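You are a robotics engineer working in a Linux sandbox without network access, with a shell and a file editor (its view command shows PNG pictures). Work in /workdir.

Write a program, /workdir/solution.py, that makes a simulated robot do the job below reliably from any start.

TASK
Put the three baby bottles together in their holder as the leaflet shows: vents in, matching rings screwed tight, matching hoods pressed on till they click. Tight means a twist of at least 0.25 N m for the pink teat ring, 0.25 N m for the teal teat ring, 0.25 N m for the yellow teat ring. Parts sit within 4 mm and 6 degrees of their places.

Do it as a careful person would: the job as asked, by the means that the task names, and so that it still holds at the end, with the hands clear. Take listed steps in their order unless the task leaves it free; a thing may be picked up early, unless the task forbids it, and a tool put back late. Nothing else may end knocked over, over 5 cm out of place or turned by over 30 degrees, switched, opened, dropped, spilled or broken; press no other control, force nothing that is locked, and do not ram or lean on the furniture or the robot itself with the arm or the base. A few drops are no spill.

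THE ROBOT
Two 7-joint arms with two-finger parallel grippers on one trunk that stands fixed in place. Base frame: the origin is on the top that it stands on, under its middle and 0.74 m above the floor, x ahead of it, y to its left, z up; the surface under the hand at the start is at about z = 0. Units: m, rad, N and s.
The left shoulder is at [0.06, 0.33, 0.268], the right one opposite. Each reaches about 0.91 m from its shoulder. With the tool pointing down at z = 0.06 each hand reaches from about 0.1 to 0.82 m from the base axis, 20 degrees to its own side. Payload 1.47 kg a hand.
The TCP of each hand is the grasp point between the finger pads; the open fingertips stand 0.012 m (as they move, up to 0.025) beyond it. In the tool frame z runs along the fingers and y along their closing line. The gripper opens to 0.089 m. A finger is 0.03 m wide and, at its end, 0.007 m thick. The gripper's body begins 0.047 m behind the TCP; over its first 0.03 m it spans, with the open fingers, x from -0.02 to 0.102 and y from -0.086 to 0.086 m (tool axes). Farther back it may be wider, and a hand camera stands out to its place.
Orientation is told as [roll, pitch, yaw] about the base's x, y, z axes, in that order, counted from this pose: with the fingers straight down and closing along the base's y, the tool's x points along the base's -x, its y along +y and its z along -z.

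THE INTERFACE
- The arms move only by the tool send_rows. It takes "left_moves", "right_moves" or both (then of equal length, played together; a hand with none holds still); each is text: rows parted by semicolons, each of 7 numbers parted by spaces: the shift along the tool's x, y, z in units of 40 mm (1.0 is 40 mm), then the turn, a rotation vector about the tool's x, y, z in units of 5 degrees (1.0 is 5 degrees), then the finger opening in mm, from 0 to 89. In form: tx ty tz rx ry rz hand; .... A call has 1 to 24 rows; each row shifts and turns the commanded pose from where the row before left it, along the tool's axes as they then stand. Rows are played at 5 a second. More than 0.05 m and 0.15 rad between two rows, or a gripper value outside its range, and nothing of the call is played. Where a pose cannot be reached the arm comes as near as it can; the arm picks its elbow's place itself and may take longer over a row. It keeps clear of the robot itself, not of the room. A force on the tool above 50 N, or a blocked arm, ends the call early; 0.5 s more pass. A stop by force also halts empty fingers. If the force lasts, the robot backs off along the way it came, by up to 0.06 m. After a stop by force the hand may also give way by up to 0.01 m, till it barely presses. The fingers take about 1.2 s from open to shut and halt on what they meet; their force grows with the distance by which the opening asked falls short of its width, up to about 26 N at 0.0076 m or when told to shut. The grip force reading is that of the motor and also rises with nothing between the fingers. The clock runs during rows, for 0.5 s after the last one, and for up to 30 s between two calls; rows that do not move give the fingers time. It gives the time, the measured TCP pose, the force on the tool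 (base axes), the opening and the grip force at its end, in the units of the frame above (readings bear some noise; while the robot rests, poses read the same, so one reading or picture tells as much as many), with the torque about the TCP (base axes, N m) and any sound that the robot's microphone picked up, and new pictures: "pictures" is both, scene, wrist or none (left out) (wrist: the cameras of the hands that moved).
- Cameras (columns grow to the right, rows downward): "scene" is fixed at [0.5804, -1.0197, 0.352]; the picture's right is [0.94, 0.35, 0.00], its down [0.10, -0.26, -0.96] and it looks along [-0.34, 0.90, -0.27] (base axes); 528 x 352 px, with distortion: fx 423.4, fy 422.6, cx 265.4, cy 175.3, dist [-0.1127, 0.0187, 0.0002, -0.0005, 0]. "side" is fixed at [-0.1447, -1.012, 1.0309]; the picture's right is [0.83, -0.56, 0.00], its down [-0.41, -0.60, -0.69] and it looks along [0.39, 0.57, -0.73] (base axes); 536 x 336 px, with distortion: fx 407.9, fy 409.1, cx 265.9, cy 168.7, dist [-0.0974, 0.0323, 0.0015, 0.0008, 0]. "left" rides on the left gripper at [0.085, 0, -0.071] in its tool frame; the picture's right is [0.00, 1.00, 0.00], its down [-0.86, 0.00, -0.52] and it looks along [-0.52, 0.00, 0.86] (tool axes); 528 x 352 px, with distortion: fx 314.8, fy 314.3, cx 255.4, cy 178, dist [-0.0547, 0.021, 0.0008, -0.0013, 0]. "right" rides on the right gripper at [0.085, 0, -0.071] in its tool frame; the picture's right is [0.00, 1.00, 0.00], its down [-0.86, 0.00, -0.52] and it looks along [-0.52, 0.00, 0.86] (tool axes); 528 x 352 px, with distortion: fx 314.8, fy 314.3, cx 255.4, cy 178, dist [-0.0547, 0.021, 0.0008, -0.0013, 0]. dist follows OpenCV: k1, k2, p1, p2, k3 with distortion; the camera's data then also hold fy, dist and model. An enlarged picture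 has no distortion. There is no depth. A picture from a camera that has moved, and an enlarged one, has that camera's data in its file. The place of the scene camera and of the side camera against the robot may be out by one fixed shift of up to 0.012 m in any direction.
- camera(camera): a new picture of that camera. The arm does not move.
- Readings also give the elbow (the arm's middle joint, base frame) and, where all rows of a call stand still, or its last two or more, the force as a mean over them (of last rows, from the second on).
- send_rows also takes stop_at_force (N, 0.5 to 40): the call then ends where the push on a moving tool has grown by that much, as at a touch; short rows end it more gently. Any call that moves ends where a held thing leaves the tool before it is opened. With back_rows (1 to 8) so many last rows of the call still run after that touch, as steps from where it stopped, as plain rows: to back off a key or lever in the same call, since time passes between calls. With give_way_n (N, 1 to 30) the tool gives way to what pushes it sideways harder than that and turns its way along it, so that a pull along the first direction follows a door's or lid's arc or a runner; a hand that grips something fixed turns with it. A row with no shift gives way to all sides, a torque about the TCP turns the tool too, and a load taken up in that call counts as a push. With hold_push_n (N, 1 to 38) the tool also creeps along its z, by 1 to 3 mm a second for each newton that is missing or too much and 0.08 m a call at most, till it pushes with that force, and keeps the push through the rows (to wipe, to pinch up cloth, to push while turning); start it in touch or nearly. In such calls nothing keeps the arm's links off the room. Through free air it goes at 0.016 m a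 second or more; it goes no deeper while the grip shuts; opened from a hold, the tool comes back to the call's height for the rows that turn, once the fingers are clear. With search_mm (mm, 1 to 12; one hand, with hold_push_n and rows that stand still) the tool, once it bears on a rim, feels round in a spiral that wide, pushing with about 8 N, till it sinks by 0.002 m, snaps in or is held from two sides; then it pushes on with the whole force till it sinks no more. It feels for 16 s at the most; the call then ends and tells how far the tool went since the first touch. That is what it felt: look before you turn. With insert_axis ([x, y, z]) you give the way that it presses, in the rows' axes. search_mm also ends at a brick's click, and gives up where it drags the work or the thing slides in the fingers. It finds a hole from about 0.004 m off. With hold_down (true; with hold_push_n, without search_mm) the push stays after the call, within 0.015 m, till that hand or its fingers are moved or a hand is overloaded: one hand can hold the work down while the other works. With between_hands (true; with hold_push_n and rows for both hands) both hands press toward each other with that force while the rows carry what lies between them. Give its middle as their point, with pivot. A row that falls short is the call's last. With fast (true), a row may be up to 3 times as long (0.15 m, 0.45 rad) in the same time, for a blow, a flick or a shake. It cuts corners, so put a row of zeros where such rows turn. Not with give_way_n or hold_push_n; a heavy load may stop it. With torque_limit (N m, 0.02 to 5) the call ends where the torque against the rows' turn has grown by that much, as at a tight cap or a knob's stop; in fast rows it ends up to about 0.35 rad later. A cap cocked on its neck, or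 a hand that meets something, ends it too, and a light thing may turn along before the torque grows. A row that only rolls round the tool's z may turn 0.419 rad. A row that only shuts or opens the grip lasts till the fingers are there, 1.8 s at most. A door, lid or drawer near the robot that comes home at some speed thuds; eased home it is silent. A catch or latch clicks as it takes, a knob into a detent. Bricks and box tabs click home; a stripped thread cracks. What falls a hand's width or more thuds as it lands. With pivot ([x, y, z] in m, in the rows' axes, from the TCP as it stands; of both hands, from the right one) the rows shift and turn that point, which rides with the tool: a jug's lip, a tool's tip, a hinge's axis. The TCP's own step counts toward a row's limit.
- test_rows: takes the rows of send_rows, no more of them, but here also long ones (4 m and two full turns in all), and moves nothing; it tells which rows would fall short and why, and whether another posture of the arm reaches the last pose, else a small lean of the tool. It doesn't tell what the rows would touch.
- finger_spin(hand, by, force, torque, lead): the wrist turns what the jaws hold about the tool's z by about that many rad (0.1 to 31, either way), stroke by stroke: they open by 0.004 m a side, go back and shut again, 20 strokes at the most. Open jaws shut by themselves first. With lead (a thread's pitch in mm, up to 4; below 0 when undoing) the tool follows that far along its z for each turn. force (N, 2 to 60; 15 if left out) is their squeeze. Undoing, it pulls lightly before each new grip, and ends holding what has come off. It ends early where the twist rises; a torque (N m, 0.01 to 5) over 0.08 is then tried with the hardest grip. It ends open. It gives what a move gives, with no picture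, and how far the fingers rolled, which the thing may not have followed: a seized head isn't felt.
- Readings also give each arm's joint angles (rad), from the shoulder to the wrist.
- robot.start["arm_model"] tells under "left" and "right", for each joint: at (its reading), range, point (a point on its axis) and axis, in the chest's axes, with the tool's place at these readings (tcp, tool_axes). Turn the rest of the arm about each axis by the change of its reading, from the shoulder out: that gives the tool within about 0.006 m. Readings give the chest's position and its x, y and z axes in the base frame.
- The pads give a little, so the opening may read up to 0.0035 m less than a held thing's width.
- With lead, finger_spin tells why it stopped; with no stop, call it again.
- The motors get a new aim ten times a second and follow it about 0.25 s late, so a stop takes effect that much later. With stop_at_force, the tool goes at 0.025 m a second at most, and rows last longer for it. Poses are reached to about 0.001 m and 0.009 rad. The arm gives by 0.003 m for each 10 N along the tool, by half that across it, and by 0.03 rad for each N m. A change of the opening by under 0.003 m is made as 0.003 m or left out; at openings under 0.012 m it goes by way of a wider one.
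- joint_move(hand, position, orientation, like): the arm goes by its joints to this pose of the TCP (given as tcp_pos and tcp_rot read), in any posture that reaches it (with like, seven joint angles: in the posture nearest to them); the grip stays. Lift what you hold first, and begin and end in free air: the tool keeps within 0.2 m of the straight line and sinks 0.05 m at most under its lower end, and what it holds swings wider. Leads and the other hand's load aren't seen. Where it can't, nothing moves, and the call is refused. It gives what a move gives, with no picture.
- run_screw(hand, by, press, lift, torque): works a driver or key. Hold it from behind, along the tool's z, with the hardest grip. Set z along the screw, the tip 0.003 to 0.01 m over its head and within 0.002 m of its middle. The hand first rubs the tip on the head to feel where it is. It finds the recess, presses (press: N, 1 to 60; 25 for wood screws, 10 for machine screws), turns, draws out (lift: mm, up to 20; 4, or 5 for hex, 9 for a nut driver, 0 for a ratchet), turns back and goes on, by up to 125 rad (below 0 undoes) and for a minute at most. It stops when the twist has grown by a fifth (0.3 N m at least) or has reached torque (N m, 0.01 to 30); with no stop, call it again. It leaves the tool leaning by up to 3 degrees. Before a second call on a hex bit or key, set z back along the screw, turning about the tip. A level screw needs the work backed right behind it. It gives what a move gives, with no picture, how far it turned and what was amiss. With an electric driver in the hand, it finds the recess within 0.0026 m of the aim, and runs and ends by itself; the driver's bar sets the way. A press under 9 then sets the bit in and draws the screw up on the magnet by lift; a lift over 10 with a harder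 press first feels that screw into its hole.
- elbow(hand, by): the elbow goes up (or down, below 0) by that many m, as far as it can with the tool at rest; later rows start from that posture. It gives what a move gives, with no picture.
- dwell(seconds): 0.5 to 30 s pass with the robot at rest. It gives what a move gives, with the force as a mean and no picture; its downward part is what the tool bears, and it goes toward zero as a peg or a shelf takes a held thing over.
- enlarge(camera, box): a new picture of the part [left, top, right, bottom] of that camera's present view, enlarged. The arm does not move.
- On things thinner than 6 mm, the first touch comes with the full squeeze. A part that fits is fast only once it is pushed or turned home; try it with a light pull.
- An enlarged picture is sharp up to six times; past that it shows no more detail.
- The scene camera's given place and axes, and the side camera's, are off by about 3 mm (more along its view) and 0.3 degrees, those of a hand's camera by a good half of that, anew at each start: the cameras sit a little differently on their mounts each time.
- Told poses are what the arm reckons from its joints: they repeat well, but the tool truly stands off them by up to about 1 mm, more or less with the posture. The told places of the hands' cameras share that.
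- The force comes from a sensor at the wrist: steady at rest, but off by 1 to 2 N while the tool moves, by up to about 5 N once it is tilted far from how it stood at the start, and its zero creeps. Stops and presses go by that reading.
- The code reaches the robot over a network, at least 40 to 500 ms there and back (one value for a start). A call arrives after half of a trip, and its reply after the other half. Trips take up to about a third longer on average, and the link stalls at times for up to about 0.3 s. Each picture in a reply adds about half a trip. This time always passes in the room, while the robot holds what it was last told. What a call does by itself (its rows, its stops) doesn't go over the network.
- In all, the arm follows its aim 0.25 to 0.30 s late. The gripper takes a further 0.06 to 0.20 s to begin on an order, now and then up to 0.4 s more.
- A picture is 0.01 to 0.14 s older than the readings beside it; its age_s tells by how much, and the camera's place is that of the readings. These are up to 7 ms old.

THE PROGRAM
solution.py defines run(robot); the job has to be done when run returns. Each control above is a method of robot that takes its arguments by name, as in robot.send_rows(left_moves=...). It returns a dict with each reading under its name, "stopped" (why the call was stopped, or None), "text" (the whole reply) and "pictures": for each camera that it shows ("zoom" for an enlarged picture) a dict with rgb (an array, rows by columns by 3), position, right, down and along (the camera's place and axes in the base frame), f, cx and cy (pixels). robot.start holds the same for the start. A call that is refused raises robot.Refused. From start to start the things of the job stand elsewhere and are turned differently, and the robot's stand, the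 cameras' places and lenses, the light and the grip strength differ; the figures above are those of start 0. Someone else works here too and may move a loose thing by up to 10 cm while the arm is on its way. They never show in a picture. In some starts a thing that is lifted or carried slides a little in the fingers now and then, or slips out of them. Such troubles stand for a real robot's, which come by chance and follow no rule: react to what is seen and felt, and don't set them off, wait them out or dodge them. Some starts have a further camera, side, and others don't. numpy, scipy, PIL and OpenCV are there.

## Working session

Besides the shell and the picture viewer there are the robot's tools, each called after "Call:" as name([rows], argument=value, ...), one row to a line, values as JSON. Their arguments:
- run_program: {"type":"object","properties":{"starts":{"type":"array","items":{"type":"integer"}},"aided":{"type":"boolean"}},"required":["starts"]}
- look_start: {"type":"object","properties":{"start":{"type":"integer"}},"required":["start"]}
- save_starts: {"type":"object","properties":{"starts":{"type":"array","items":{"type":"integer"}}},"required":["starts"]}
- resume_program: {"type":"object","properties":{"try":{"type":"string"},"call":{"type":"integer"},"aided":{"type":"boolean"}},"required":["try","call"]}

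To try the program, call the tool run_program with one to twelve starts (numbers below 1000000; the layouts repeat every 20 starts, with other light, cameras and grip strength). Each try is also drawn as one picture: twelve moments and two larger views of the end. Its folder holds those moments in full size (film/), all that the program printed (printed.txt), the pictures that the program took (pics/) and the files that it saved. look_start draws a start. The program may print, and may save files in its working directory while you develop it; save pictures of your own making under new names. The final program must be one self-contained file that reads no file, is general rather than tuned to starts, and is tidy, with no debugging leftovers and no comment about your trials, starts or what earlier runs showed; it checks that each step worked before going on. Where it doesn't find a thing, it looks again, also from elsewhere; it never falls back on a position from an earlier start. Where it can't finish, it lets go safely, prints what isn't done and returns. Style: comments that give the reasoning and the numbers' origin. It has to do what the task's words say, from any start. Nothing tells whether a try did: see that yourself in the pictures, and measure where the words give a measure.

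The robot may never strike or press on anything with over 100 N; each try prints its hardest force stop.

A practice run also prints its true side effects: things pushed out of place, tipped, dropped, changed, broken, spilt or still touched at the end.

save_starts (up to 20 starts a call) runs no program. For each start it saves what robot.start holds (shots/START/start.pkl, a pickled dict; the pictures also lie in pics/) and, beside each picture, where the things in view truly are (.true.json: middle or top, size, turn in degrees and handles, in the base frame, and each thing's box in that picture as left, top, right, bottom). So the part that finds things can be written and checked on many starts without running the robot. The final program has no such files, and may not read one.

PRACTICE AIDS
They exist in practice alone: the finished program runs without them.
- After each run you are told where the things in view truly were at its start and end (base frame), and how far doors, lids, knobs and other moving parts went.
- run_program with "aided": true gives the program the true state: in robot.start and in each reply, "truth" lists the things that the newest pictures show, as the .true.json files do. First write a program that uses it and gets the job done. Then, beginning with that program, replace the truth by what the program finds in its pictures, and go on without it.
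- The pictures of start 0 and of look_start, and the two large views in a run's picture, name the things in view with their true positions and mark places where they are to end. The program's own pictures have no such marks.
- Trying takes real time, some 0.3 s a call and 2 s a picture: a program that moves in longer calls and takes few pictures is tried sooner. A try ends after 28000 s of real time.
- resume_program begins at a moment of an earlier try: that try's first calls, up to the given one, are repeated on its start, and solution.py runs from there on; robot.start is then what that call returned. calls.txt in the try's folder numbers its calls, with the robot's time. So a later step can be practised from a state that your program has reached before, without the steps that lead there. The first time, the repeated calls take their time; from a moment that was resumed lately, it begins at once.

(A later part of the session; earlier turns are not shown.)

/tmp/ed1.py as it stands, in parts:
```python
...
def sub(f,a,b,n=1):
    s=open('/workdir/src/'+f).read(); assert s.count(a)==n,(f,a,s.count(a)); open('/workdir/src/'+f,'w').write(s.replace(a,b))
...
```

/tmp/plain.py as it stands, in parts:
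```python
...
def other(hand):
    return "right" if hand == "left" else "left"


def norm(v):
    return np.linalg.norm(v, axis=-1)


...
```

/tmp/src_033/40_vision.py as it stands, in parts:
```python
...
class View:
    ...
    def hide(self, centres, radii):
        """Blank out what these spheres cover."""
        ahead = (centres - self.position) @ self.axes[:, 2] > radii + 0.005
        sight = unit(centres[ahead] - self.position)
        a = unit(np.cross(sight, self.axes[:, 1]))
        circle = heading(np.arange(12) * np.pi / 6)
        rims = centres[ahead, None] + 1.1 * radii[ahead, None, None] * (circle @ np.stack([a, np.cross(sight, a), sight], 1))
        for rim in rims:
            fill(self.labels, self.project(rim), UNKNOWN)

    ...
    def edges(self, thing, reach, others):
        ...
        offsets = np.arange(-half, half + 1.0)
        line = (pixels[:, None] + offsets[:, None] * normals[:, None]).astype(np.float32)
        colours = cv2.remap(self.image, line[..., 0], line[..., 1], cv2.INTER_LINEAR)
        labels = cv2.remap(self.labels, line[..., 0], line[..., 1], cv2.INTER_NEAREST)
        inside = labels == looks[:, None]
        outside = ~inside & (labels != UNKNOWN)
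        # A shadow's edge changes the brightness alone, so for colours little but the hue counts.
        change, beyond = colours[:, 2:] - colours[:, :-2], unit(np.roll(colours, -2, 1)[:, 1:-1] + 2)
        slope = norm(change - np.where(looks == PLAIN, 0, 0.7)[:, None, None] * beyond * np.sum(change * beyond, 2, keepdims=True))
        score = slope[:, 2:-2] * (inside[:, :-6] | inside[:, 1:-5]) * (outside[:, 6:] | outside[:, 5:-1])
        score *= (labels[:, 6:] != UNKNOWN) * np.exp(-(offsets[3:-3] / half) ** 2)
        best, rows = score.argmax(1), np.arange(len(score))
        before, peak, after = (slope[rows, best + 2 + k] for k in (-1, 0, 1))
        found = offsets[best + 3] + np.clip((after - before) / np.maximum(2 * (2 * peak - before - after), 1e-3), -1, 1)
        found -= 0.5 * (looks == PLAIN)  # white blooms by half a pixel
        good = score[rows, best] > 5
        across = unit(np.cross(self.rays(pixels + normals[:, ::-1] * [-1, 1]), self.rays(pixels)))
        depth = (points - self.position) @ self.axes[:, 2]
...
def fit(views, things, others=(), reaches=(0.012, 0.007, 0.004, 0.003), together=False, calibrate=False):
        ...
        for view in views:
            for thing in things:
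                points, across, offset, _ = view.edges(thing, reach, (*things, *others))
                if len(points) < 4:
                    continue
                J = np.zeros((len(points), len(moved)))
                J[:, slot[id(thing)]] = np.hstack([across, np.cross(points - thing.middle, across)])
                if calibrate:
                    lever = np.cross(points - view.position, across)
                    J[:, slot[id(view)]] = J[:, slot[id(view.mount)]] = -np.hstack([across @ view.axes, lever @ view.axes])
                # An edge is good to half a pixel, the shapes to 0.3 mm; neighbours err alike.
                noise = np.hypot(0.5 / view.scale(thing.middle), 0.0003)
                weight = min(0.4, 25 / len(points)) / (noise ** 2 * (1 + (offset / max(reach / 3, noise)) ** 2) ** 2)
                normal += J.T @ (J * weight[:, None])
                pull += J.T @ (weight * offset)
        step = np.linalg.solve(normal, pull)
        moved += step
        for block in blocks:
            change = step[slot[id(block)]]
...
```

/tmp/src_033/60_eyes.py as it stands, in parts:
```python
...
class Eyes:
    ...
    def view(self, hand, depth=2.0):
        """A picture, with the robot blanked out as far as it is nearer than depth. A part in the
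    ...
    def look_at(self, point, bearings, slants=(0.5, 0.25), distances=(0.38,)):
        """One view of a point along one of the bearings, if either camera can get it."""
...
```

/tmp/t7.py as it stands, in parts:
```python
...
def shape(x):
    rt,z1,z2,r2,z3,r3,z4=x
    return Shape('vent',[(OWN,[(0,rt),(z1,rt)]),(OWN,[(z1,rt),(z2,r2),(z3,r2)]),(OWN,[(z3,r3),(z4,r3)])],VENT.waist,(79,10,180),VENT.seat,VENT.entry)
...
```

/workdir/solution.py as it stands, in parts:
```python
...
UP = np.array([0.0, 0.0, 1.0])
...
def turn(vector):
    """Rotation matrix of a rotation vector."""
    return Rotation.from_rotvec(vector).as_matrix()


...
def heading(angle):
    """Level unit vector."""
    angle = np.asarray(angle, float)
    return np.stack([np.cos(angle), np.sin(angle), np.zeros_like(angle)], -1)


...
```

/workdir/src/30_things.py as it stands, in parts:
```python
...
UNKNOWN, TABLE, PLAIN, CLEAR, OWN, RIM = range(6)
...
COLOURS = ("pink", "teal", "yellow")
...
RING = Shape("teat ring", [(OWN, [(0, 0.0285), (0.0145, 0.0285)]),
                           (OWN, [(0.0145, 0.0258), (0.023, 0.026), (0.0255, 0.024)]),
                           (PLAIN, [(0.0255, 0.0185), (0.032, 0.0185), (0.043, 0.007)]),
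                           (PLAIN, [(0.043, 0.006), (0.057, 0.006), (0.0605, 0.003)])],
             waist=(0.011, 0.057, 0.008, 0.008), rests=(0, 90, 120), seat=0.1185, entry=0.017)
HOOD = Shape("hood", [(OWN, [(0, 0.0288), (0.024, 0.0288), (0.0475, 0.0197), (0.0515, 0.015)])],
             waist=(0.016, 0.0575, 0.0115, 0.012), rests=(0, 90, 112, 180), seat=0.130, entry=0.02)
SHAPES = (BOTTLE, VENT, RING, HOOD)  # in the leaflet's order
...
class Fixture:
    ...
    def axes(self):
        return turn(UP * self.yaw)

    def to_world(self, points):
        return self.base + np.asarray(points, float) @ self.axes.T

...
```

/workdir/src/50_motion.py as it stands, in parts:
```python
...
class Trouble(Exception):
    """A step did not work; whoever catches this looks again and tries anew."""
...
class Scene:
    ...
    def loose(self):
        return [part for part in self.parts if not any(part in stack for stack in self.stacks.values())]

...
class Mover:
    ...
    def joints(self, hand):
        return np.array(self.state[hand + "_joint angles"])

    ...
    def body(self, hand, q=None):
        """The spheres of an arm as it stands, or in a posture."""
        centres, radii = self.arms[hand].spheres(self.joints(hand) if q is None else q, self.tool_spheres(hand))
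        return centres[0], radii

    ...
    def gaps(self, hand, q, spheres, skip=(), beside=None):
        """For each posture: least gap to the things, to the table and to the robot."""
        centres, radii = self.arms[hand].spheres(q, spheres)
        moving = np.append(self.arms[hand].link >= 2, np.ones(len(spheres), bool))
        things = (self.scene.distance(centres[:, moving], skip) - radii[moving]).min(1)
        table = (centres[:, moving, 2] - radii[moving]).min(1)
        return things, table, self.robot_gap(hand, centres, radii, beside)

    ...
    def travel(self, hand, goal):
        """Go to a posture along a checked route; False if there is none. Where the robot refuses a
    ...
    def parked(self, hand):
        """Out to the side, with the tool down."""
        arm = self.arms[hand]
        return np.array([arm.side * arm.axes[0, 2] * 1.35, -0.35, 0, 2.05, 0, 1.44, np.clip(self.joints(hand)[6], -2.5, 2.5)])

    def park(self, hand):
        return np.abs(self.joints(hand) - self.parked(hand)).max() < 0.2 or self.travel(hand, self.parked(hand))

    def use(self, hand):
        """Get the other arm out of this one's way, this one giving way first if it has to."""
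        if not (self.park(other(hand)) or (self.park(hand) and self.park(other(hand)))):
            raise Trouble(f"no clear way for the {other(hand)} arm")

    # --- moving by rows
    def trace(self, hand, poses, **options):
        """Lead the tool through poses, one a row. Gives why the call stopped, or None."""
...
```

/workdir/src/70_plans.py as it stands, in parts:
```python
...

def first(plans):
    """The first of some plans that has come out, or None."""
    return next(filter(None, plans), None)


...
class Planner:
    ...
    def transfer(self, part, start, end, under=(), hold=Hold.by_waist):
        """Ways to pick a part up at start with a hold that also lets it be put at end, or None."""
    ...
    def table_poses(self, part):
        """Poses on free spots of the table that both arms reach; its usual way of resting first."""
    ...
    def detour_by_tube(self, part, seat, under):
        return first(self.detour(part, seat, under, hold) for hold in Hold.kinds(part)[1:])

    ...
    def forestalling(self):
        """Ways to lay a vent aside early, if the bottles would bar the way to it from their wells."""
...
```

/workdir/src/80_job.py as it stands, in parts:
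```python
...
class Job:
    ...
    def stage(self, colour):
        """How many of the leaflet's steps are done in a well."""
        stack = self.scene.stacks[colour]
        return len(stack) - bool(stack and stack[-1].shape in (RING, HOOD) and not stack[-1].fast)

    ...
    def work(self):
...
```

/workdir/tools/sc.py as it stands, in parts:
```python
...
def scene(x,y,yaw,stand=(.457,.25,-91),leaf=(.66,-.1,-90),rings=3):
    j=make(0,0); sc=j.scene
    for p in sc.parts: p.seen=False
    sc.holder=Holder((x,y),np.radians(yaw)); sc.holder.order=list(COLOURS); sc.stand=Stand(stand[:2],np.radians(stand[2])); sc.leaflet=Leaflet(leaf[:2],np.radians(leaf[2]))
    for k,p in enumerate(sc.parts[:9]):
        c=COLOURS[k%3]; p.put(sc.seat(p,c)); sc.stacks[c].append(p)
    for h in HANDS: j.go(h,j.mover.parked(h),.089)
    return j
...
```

```bash
cd /workdir; wc -l /tmp/pv1.txt /tmp/pv2.txt; cat /tmp/pv1.txt /tmp/pv2.txt | cut -c1-200 | head -40; awk 'length>125 {print FILENAME": "FNR": "length}' src/*.py; cat tools/build.sh; cat tools/x_log.py | head -80; cat /tmp/keep.py
```

```text
 0 /tmp/pv1.txt
 1 /tmp/pv2.txt
 1 total
240 OK 22s v:R-50/2.0 v:R-50/0.6 v:L-40/0.7
src/40_vision.py: 170: 131
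src/50_motion.py: 248: 126
src/60_eyes.py: 77: 128
src/70_plans.py: 58: 127
src/70_plans.py: 203: 126
src/80_job.py: 77: 127
src/80_job.py: 122: 126
#!/bin/bash
cd /workdir; cat src/[0-9]*.py "$@" > solution.py


# ---- development logging (not part of the final program)
import time as _time, pickle as _pk, traceback as _tb, builtins as _bi
np.set_printoptions(precision=4,suppress=True,linewidth=220)
_L=open('log.txt','w'); _J={}; _N=Counter(); _T=[]
def _log(*a):
    m=_J.get('job'); _bi.print('%6.1f %5.0f #%d'%(m.mover.state['t'] if m else 0,_time.process_time(),_N['calls']),*a,file=_L,flush=True)
def print(*a):
    _log('PRINT',*a); _T.append(' '.join(map(str,a)))
    if str(a[0]).startswith('Trouble'):
        _N['tr']+=1; _log('   at',__import__('sys').exc_info()[0].__name__,[f.name for f in _tb.extract_tb(__import__('sys').exc_info()[2])][1:])
        if _N['tr']<12 and _J.get('last'): _pk.dump(_J['last'],open('tr%02d.pkl'%_N['tr'],'wb'))
def _snap(sc): return dict(parts=[(p.base.copy(),p.axis.copy(),p.seen,p.resting,p.fast) for p in sc.parts],fix=[x and (x.base.copy(),x.yaw) for x in(sc.holder,sc.stand,sc.leaflet)],order=sc.holder and sc.holder.order,stacks={c:[sc.parts.index(p) for p in s] for c,s in sc.stacks.items()})
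_NAME={'bottle':'%s bottle','vent':'vent tube%.0s','teat ring':'%s teat ring','hood':'%s bottle hood'}
def _err(part,truth):
    T=[t for t in truth or() if t['name']==(_NAME[part.shape.name]%part.colour if isinstance(part,Part) else 'bottle holder')]
    if not T: return '?'
    if not isinstance(part,Part): return '%s dyaw %.1f'%(((part.base-T[0]['centre'])*1e3).round(1)[:2],(np.degrees(part.yaw)-T[0]['yaw']+90)%180-90)
    t=min(T,key=lambda t:norm(part.middle-t['centre'])); return '%s tilt %.0f/%.0f'%(((part.middle-t['centre'])*1e3).round(1),np.degrees(part.tilt),t['tilt'])
class _R:
    def __init__(s,r): s.r=r; s.start=r.start; s.Refused=r.Refused
    def __getattr__(s,n):
        def f(**a):
            _N['calls']+=1; q0=n=='joint_move' and _J['job'].mover.joints(a['hand'])
            if _J['job'].mover.state['t']>TMAX or _N['tr']>TRMAX: raise RuntimeError('dev limit')
            try: d=getattr(s.r,n)(**a)
            except s.Refused as e: _log('  REFUSED',n,str(e)[:150],a.get('hand'),np.round(q0,2),np.round(a.get('like',0),2),'other',_J['job'].mover.joints(other(a.get('hand'))).round(2)); raise
            if n=='camera': _J['pic']=d; _N['pics']+=1
            elif n=='send_rows':
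                h='left' if 'left_moves' in a else 'right'
                _log('    rows',h[0],a[h+'_moves'].count(';')+1,{k:v for k,v in a.items() if 'moves' not in k and k!='insert_axis'} or '',d[h+'_tcp_pos'],'F',d[h+'_wrist_force'],'Tz',d[h+'_torque'][2],'op',d[h+'_opening'],(d['stopped'] or '')[:140],d.get('heard') or '')
            elif n=='joint_move':
                e=np.abs(np.array(d[a['hand']+'_joint angles'])-a['like']).max()
                if e>.3 or d['stopped'] or d.get('heard'): _log('    JM',a['hand'],'off %.2f'%e,d['stopped'],d.get('heard'),q0.round(2),np.round(a['like'],2),np.round(d[a['hand']+'_joint angles'],2),'other',_J['job'].mover.joints(other(a['hand'])).round(2))
            return d
        return f
def _wrap(cls,name,show):
    f=getattr(cls,name)
    def g(self,*a,**k):
        _log(name,show(self,*a,**k)); return f(self,*a,**k)
    setattr(cls,name,g)
def _w(w): return w and '%s %s lean %.0f cost %.1f at %s'%(w.hand,w.hold.part,np.degrees(w.hold.lean),w.cost,w.p)
for _n in('pick','push','put'): _wrap(Job,_n,lambda s,w,c=None:'%s %s'%(_w(w and w[0]),c or ''))
for _n in('screw','click'): _wrap(Job,_n,lambda s,p,st:st)
_wrap(Job,'make_room',lambda s,p,w:w)
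_wrap(Job,'approach',lambda s,w,c=None:_w(w))
_survey=Eyes.survey
def _sv(self):
    _log('survey'); _J['views']=[]; pre=_snap(self.scene)
    try: _survey(self)
    finally:
        V,_J['views']=_J['views'],None; _N['sv']+=1; truth=[t for v in V for t in v['reply'].get('truth') or()]
        if 1<_N['sv']<5 or any(not p.seen for p in self.scene.parts) and _N['sv']<7: _pk.dump(dict(views=V,pre=pre,post=_snap(self.scene)),open('sv%02d.pkl'%_N['sv'],'wb'))
        _log('  surveyed',len(V),'unseen',[str(p) for p in self.scene.parts if not p.seen],{c:len(s) for c,s in self.scene.stacks.items()},self.scene.holder and self.scene.holder.order)
        if truth: _log('  err',_err(self.scene.holder,truth),[_err(p,truth) for p in self.scene.parts if p.seen])
Eyes.survey=_sv
_ml=Eyes.measure_load
def _m(v,h,p,R):
    b=_ml(v,h,p,R); _J['sup']=edge_support([v],b); return b
Eyes.measure_load=staticmethod(_m)
_view=Eyes.view
def _vw(self,hand,depth=2.0):
    h=self.mover.load[hand]; before=h and (h.base.copy(),h.axis.copy()); sn=_snap(self.scene)
    v=_view(self,hand,depth); _J['view']=v
    rec=dict(hand=hand,depth=depth,reply=_J['pic'],state={k:x for k,x in self.mover.state.items() if k!='pictures'},mounts={k:m.copy() for k,m in self.mounts.items()},scene=sn,load=h and (self.scene.parts.index(h.part),h.lean,h.z,h.width,*before))
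    if _J.get('views') is not None: _J['views'].append(rec)
    else:
        _J['last']=rec
        if KEEP: _N['kept']+=1; _pk.dump(rec,open('v%03d.pkl'%_N['kept'],'wb'))
    if h: _log('   load',h.part,'moved',((h.at(h.z)-before[0]-h.z*before[1])*1e3).round(1),'%.1f deg'%np.degrees(angle_between(h.axis,before[1])),'sup %.2f'%_J['sup'],'err',_err(h.carried(*self.mover.pose(hand)),_J['pic'].get('truth')))
    return v
Eyes.view=_vw
_look=Job.look
def _lk(self,hand,point,colour=None,part=None):
    t=part or (self.scene.stacks[colour][-1] if colour and self.scene.stacks[colour] else self.scene.holder if colour else None); b=t and t.middle.copy()
    try: _look(self,hand,point,colour,part)
    finally:
        v=_J['view']
        if t: _log('   look',_N['kept'],t,'moved',((t.middle-b)*1e3).round(1),'ev %.2f/%.2f'%evidence([v],t),'edge %d/%d'%edge_counts([v],t,self.scene.things()),'err',_err(t,_J['pic'].get('truth')))
KEEP=True; TMAX=2200; TRMAX=8
```

```bash
cd /workdir; cat > /tmp/e50.py <<'EOF'
import sys,re
sys.path.insert(0,'/tmp')
from ed1 import sub
p='/workdir/src/70_plans.py'
s=open(p).read()
s=s.replace('def first(plans):','def first_found(plans):').replace('return first(','return first_found(')
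open(p,'w').write(s)
sub('50_motion.py','''        if not (self.park(other(hand)) or (self.park(hand) and self.park(other(hand)))):
            raise Trouble(f"no clear way for the {other(hand)} arm")
''','''        for _ in range(2):  # the search for a route is a random one
            if self.park(other(hand)) or (self.park(hand) and self.park(other(hand))):
                return
        raise Trouble(f"no clear way for the {other(hand)} arm")
''')
sub('40_vision.py','''        slope = norm(change - np.where(looks == PLAIN, 0, 0.7)[:, None, None] * beyond * np.sum(change * beyond, 2, keepdims=True))
''','''        shading = beyond * np.sum(change * beyond, 2, keepdims=True)
        slope = norm(change - np.where(looks == PLAIN, 0, 0.7)[:, None, None] * shading)
''')
EOF
python3 /tmp/e50.py; awk 'length>120 {print FILENAME": "FNR": "length": "$0}' src/*.py
```

```text
src/30_things.py: 130: 121:         return [(self.paint if look == OWN else look, self.base + points @ axes.T) for look, points in self.shape.pieces]
src/30_things.py: 246: 124:         return [(self.base + axes @ middle, axes @ turn([lean, 0, 0]), np.array(half)) for middle, half, lean in self.BOXES]
src/30_things.py: 251: 122:         return [(PLAIN, middle + (signs * (half - self.CORNER * (1 - UP)) + self.CORNER * np.vstack([arc, arc])) @ axes.T)
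src/40_vision.py: 35: 124:         rgb = cv2.undistort(np.ascontiguousarray(picture["rgb"]), self.K, np.array(picture.get("dist", np.zeros(5)), float))
src/40_vision.py: 69: 125:         rims = centres[ahead, None] + 1.1 * radii[ahead, None, None] * (circle @ np.stack([a, np.cross(sight, a), sight], 1))
src/40_vision.py: 242: 123:                     J[:, slot[id(view)]] = J[:, slot[id(view.mount)]] = -np.hstack([across @ view.axes, lever @ view.axes])
src/50_motion.py: 248: 126:         return np.array([arm.side * arm.axes[0, 2] * 1.35, -0.35, 0, 2.05, 0, 1.44, np.clip(self.joints(hand)[6], -2.5, 2.5)])
src/50_motion.py: 280: 124:         return self.trace(hand, [(p0 + shift * k, R0 @ turn(spin * k)) for k in np.arange(1, count + 1) / count], **options)
src/60_eyes.py: 77: 128:         return [self.view(hand)] if any(mover.travel(hand, q[i]) for i in [i for i in np.argsort(cost) if clear[i]][:3]) else []
src/60_eyes.py: 225: 123:             views += self.look_at(holder.to_world([0, side * 0.042, 0.016]), bearings, (0.7, 0.5, 0.35), (0.36, 0.3, 0.44))
src/70_plans.py: 58: 127:         things, table, robot = mover.gaps(hand, q, spheres, [skip, *close], mover.body(other(hand), mover.parked(other(hand))))
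src/70_plans.py: 198: 127:         return first_found(self.transfer(part, part, pose, hold=hold) for pose in itertools.islice(self.table_poses(part), 12))
src/70_plans.py: 203: 126:         apart = {part: norm((part.middle - work.middle)[:2]) for part in self.scene.loose() if part.seen and part is not work}
src/70_plans.py: 264: 123:         return sorted(found.values(), key=lambda way: way.cost - 0.8 * way.hold.lean ** 2 + 0.5 * (way.hold.lean > 0))[:40]
src/80_job.py: 32: 124:         wells = [colour for colour in COLOURS if self.stage(colour) < len(SHAPES) and self.troubles[colour] < self.PATIENCE]
src/80_job.py: 67: 121:                 plan, act = (planner.screwing, self.screw) if stack[-1].shape is RING else (planner.pressing, self.click)
src/80_job.py: 77: 127:         ways = self.stage(self.well) == 0 and not any(self.troubles[colour] > 3 for colour in wells) and planner.forestalling()
src/80_job.py: 122: 126:         left = [f"{colour}: {', '.join(steps[self.stage(colour):])}" for colour in COLOURS if self.stage(colour) < len(steps)]
```

```bash
cd /workdir; cp -r src /tmp/src_039; cat > /tmp/e51.py <<'EOF'
import sys,re
sys.path.insert(0,'/tmp')
from ed1 import sub
sub('30_things.py','''        return [(self.paint if look == OWN else look, self.base + points @ axes.T) for look, points in self.shape.pieces]
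''','''        return [(self.paint if look == OWN else look, self.base + points @ axes.T)
                for look, points in self.shape.pieces]
''')
sub('30_things.py','''        return [(self.base + axes @ middle, axes @ turn([lean, 0, 0]), np.array(half)) for middle, half, lean in self.BOXES]
''','''        return [(self.base + axes @ middle, axes @ turn([lean, 0, 0]), np.array(half))
                for middle, half, lean in self.BOXES]
''')
sub('30_things.py','''        return [(PLAIN, middle + (signs * (half - self.CORNER * (1 - UP)) + self.CORNER * np.vstack([arc, arc])) @ axes.T)
''','''        rounding = self.CORNER * np.vstack([arc, arc])
        return [(PLAIN, middle + (signs * (half - self.CORNER * (1 - UP)) + rounding) @ axes.T)
''')
sub('40_vision.py','''        rgb = cv2.undistort(np.ascontiguousarray(picture["rgb"]), self.K, np.array(picture.get("dist", np.zeros(5)), float))
''','''        distortion = np.array(picture.get("dist", np.zeros(5)), float)
        rgb = cv2.undistort(np.ascontiguousarray(picture["rgb"]), self.K, distortion)
''')
sub('40_vision.py','''        circle = heading(np.arange(12) * np.pi / 6)
        rims = centres[ahead, None] + 1.1 * radii[ahead, None, None] * (circle @ np.stack([a, np.cross(sight, a), sight], 1))
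        for rim in rims:
''','''        circles = heading(np.arange(12) * np.pi / 6) @ np.stack([a, np.cross(sight, a), sight], 1)
        for rim in centres[ahead, None] + 1.1 * radii[ahead, None, None] * circles:
''')
sub('40_vision.py','''                    lever = np.cross(points - view.position, across)
                    J[:, slot[id(view)]] = J[:, slot[id(view.mount)]] = -np.hstack([across @ view.axes, lever @ view.axes])
''','''                    lever = np.cross(points - view.position, across) @ view.axes
                    J[:, slot[id(view)]] = J[:, slot[id(view.mount)]] = -np.hstack([across @ view.axes, lever])
''')
sub('50_motion.py','''        arm = self.arms[hand]
        return np.array([arm.side * arm.axes[0, 2] * 1.35, -0.35, 0, 2.05, 0, 1.44, np.clip(self.joints(hand)[6], -2.5, 2.5)])
''','''        arm, roll = self.arms[hand], np.clip(self.joints(hand)[6], -2.5, 2.5)
        return np.array([arm.side * arm.axes[0, 2] * 1.35, -0.35, 0, 2.05, 0, 1.44, roll])
''')
sub('50_motion.py','''        return self.trace(hand, [(p0 + shift * k, R0 @ turn(spin * k)) for k in np.arange(1, count + 1) / count], **options)
''','''        shares = np.arange(1, count + 1) / count
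        return self.trace(hand, [(p0 + shift * k, R0 @ turn(spin * k)) for k in shares], **options)
''')
sub('60_eyes.py','''        return [self.view(hand)] if any(mover.travel(hand, q[i]) for i in [i for i in np.argsort(cost) if clear[i]][:3]) else []
''','''        handiest = [q[i] for i in np.argsort(cost) if clear[i]][:3]
        return [self.view(hand)] if any(mover.travel(hand, posture) for posture in handiest) else []
''')
sub('60_eyes.py','''            views += self.look_at(holder.to_world([0, side * 0.042, 0.016]), bearings, (0.7, 0.5, 0.35), (0.36, 0.3, 0.44))
''','''            label = holder.to_world([0, side * 0.042, 0.016])
            views += self.look_at(label, bearings, (0.7, 0.5, 0.35), (0.36, 0.3, 0.44))
''')
sub('70_plans.py','''        things, table, robot = mover.gaps(hand, q, spheres, [skip, *close], mover.body(other(hand), mover.parked(other(hand))))
''','''        parked = mover.body(other(hand), mover.parked(other(hand)))
        things, table, robot = mover.gaps(hand, q, spheres, [skip, *close], parked)
''')
sub('70_plans.py','''        return first_found(self.transfer(part, part, pose, hold=hold) for pose in itertools.islice(self.table_poses(part), 12))
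''','''        poses = itertools.islice(self.table_poses(part), 12)
        return first_found(self.transfer(part, part, pose, hold=hold) for pose in poses)
''')
sub('70_plans.py','''        apart = {part: norm((part.middle - work.middle)[:2]) for part in self.scene.loose() if part.seen and part is not work}
''','''        apart = {part: norm((part.middle - work.middle)[:2])
                 for part in self.scene.loose() if part.seen and part is not work}
''')
sub('70_plans.py','''        return sorted(found.values(), key=lambda way: way.cost - 0.8 * way.hold.lean ** 2 + 0.5 * (way.hold.lean > 0))[:40]
''','''        ways = sorted(found.values(), key=lambda way: way.cost - 0.8 * way.hold.lean ** 2 + 0.5 * (way.hold.lean > 0))
        return ways[:40]
''')
sub('80_job.py','''        wells = [colour for colour in COLOURS if self.stage(colour) < len(SHAPES) and self.troubles[colour] < self.PATIENCE]
''','''        wells = [colour for colour in COLOURS
                 if self.stage(colour) < len(SHAPES) and self.troubles[colour] < self.PATIENCE]
''')
sub('80_job.py','''                plan, act = (planner.screwing, self.screw) if stack[-1].shape is RING else (planner.pressing, self.click)
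''','''                plan, act = {RING: (planner.screwing, self.screw), HOOD: (planner.pressing, self.click)}[stack[-1].shape]
''')
sub('80_job.py','''                plan, act = {RING: (planner.screwing, self.screw), HOOD: (planner.pressing, self.click)}[stack[-1].shape]
''','''                is_ring = stack[-1].shape is RING
                plan, act = (planner.screwing, self.screw) if is_ring else (planner.pressing, self.click)
''')
sub('80_job.py','''        ways = self.stage(self.well) == 0 and not any(self.troubles[colour] > 3 for colour in wells) and planner.forestalling()
''','''        early = self.stage(self.well) == 0 and not any(self.troubles[colour] > 3 for colour in wells)
        ways = early and planner.forestalling()
''')
sub('80_job.py','''        left = [f"{colour}: {', '.join(steps[self.stage(colour):])}" for colour in COLOURS if self.stage(colour) < len(steps)]
''','''        left = [f"{colour}: {', '.join(steps[self.stage(colour):])}"
                for colour in COLOURS if self.stage(colour) < len(steps)]
''')
EOF
python3 /tmp/e51.py; awk 'length>120 {print FILENAME": "FNR": "length": "$0}' src/*.py; tools/build.sh; python3 -c "import ast;ast.parse(open('solution.py').read())"; python3 -m pyflakes solution.py 2>&1 | head; sleep 420; cat /tmp/pv1.txt /tmp/pv2.txt | cut -c1-200
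```

```text
python3.13: No module named pyflakes
200 OK 118s v:L-50/0.7 v:L-50/0.5 v:L-72/3.0
201 OK 29s v:L-50/1.7 v:R-87/0.9 v:R-72/1.3 >TABLER-72/0.2 v:R-50/0.5
202 OK 21s v:L-72/1.3 v:L-87/1.7 v:L-72/0.9
203 OK 21s v:R-40/0.8 v:L-72/0.4 >TABLEL-72/0.3 v:L-40/0.7 v:L-72/0.8
204 OK 11s v:L-40/0.7 v:L-60/0.9 v:L-72/1.8
205 OK 69s v:L-50/1.1 v:R-40/1.6 v:L-60/2.9 >TABLEL-60/0.4 v:L-50/0.5
206 OK 10s v:R-50/0.5 v:L-50/0.8 v:L-40/0.7
207 OK 20s v:L-40/0.9 v:L-87/1.5 v:L-72/0.5 >TABLEL-72/0.1 v:L-40/0.6
208 OK 31s v:L-87/0.8 v:L-50/1.7 >TABLEL-50/0.5 v:L-50/0.4 v:R-72/0.6 >TABLER-72/0.3 v:R-50/0.8
209 OK 35s v:L-72/2.1 v:L-72/0.2 >TABLEL-72/0.2 v:L-50/0.5 v:L-60/0.5
210 OK 14s v:L-50/0.7 v:L-40/0.7 v:L-50/0.8
211 OK 29s v:L-50/1.1 v:L-60/0.7 v:R-87/0.2 >TABLER-87/0.1 v:R-72/0.2
212 OK 16s v:L-40/0.7 v:R-72/0.3 v:R-60/1.7
213 OK 23s v:L-50/0.6 v:R-60/0.6 v:R-40/0.7
214 OK 13s v:L-50/0.6 v:R-50/0.5 v:R-40/0.8
240 OK 22s v:R-50/2.0 v:R-50/0.6 v:L-40/0.7
241 OK 38s v:R87/0.8 v:L-50/0.8 v:L-50/0.7
242 OK 22s v:L-72/0.5 v:L-60/0.9 v:L-72/0.2 >TABLEL-72/0.2 v:L-60/0.5
243 OK 38s v:L-50/1.3 v:L-15/1.7 v:L-87/0.1 >TABLEL-87/0.3 v:R-50/0.6
244 OK 23s v:L-72/0.9 v:L-50/0.6 v:L-50/1.2
245 OK 18s v:R-50/1.0 v:R-40/1.0 v:L-40/0.7
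246 OK 26s v:L-50/1.0 v:L-40/0.8 v:L87/2.3 >TABLEL87/0.2 v:L-50/0.5
247 OK 17s v:L-72/0.5 v:L-72/0.6 v:R-40/1.0
248 OK 38s v:L-60/0.6 v:L-72/1.8 v:L-72/0.2 >TABLEL-72/0.2 v:L-50/0.7
249 OK 14s v:L-50/0.6 v:L-87/0.5 v:L-72/0.2
250 OK 15s v:L-72/0.2 v:L-50/0.8 v:R-60/0.6
251 OK 60s v:L-87/0.4 v:L-72/0.2 >TABLEL-72/0.1 v:L-50/0.5 v:L-110/1.8 >TABLEL-110/0.4 v:L-50/0.9
252 OK 12s v:L-72/0.3 v:L-72/1.3 v:L-50/0.6
253 OK 35s v:L-72/1.2 v:L-72/1.6 v:R-60/0.5
254 OK 19s v:L-50/0.5 v:L-72/1.8 v:L-87/0.7
255 OK 37s v:L-40/1.0 v:L-40/1.9 v:L-40/0.7
256 OK 22s v:L-40/1.6 v:L-40/0.7 v:L-40/0.7
```

```bash
cd /workdir; ps aux | grep pv.py | grep -v grep; wc -l /tmp/pv1.txt /tmp/pv2.txt; grep -E "FAIL|PUSH|ROOM|!|rror" /tmp/pv1.txt /tmp/pv2.txt | cut -c1-250; awk 'length>120 {print FILENAME": "FNR": "length}' src/*.py; cat src/[0-9]*.py | diff - solution.py && echo "solution.py is the plain build"
```

```text
  38 /tmp/pv1.txt
  33 /tmp/pv2.txt
  71 total
/tmp/pv1.txt:227 OK 73s v:R-60/1.4 v:L-87/0.2 >TABLEL-87/0.1 v:L-40/0.6 PUSHR72/1.5 (0.08) v:L-110/1.9 >TABLEL-110/1.0 v:L-40/0.7
/tmp/pv1.txt:231 OK 29s v:L-50/0.6 v:R-87/0.9 PUSHL87/1.4 (0.05) v:R87/1.2 >TABLER87/0.3 v:R-50/1.0
/tmp/pv1.txt:232 FAIL 237s v:R-72/0.4 v:R-50/0.5 ROOM(blue vent) !the blue vent can't be reached. ROOM(blue vent) !the blue vent can't be reached. ROOM(blue vent) !the blue vent can't be reached. ROOM(blue vent) !the blue vent can't be reached.
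/tmp/pv2.txt:260 FAIL 114s v:L-40/0.8 v:L-50/0.6 ROOM(blue vent) !the blue vent can't be reached. ROOM(blue vent) !the blue vent can't be reached. ROOM(blue vent) !the blue vent can't be reached. ROOM(blue vent) !the blue vent can't be reached.
/tmp/pv2.txt:262 FAIL 321s v:L-50/0.9 v:L-40/0.8 ROOM(blue vent) !the blue vent can't be reached. ROOM(blue vent) !the blue vent can't be reached. ROOM(blue vent) !the blue vent can't be reached. ROOM(blue vent) !the blue vent can't be reached.
solution.py is the plain build
```

```bash
cd /workdir; pkill -f pv.py; sleep 1; cp solution.py /tmp/plain.py; cp solution.py /tmp/sol_039.py; md5sum solution.py
```

```text
ed5fa207cd42a969f9982f3679ca2b44  solution.py
```

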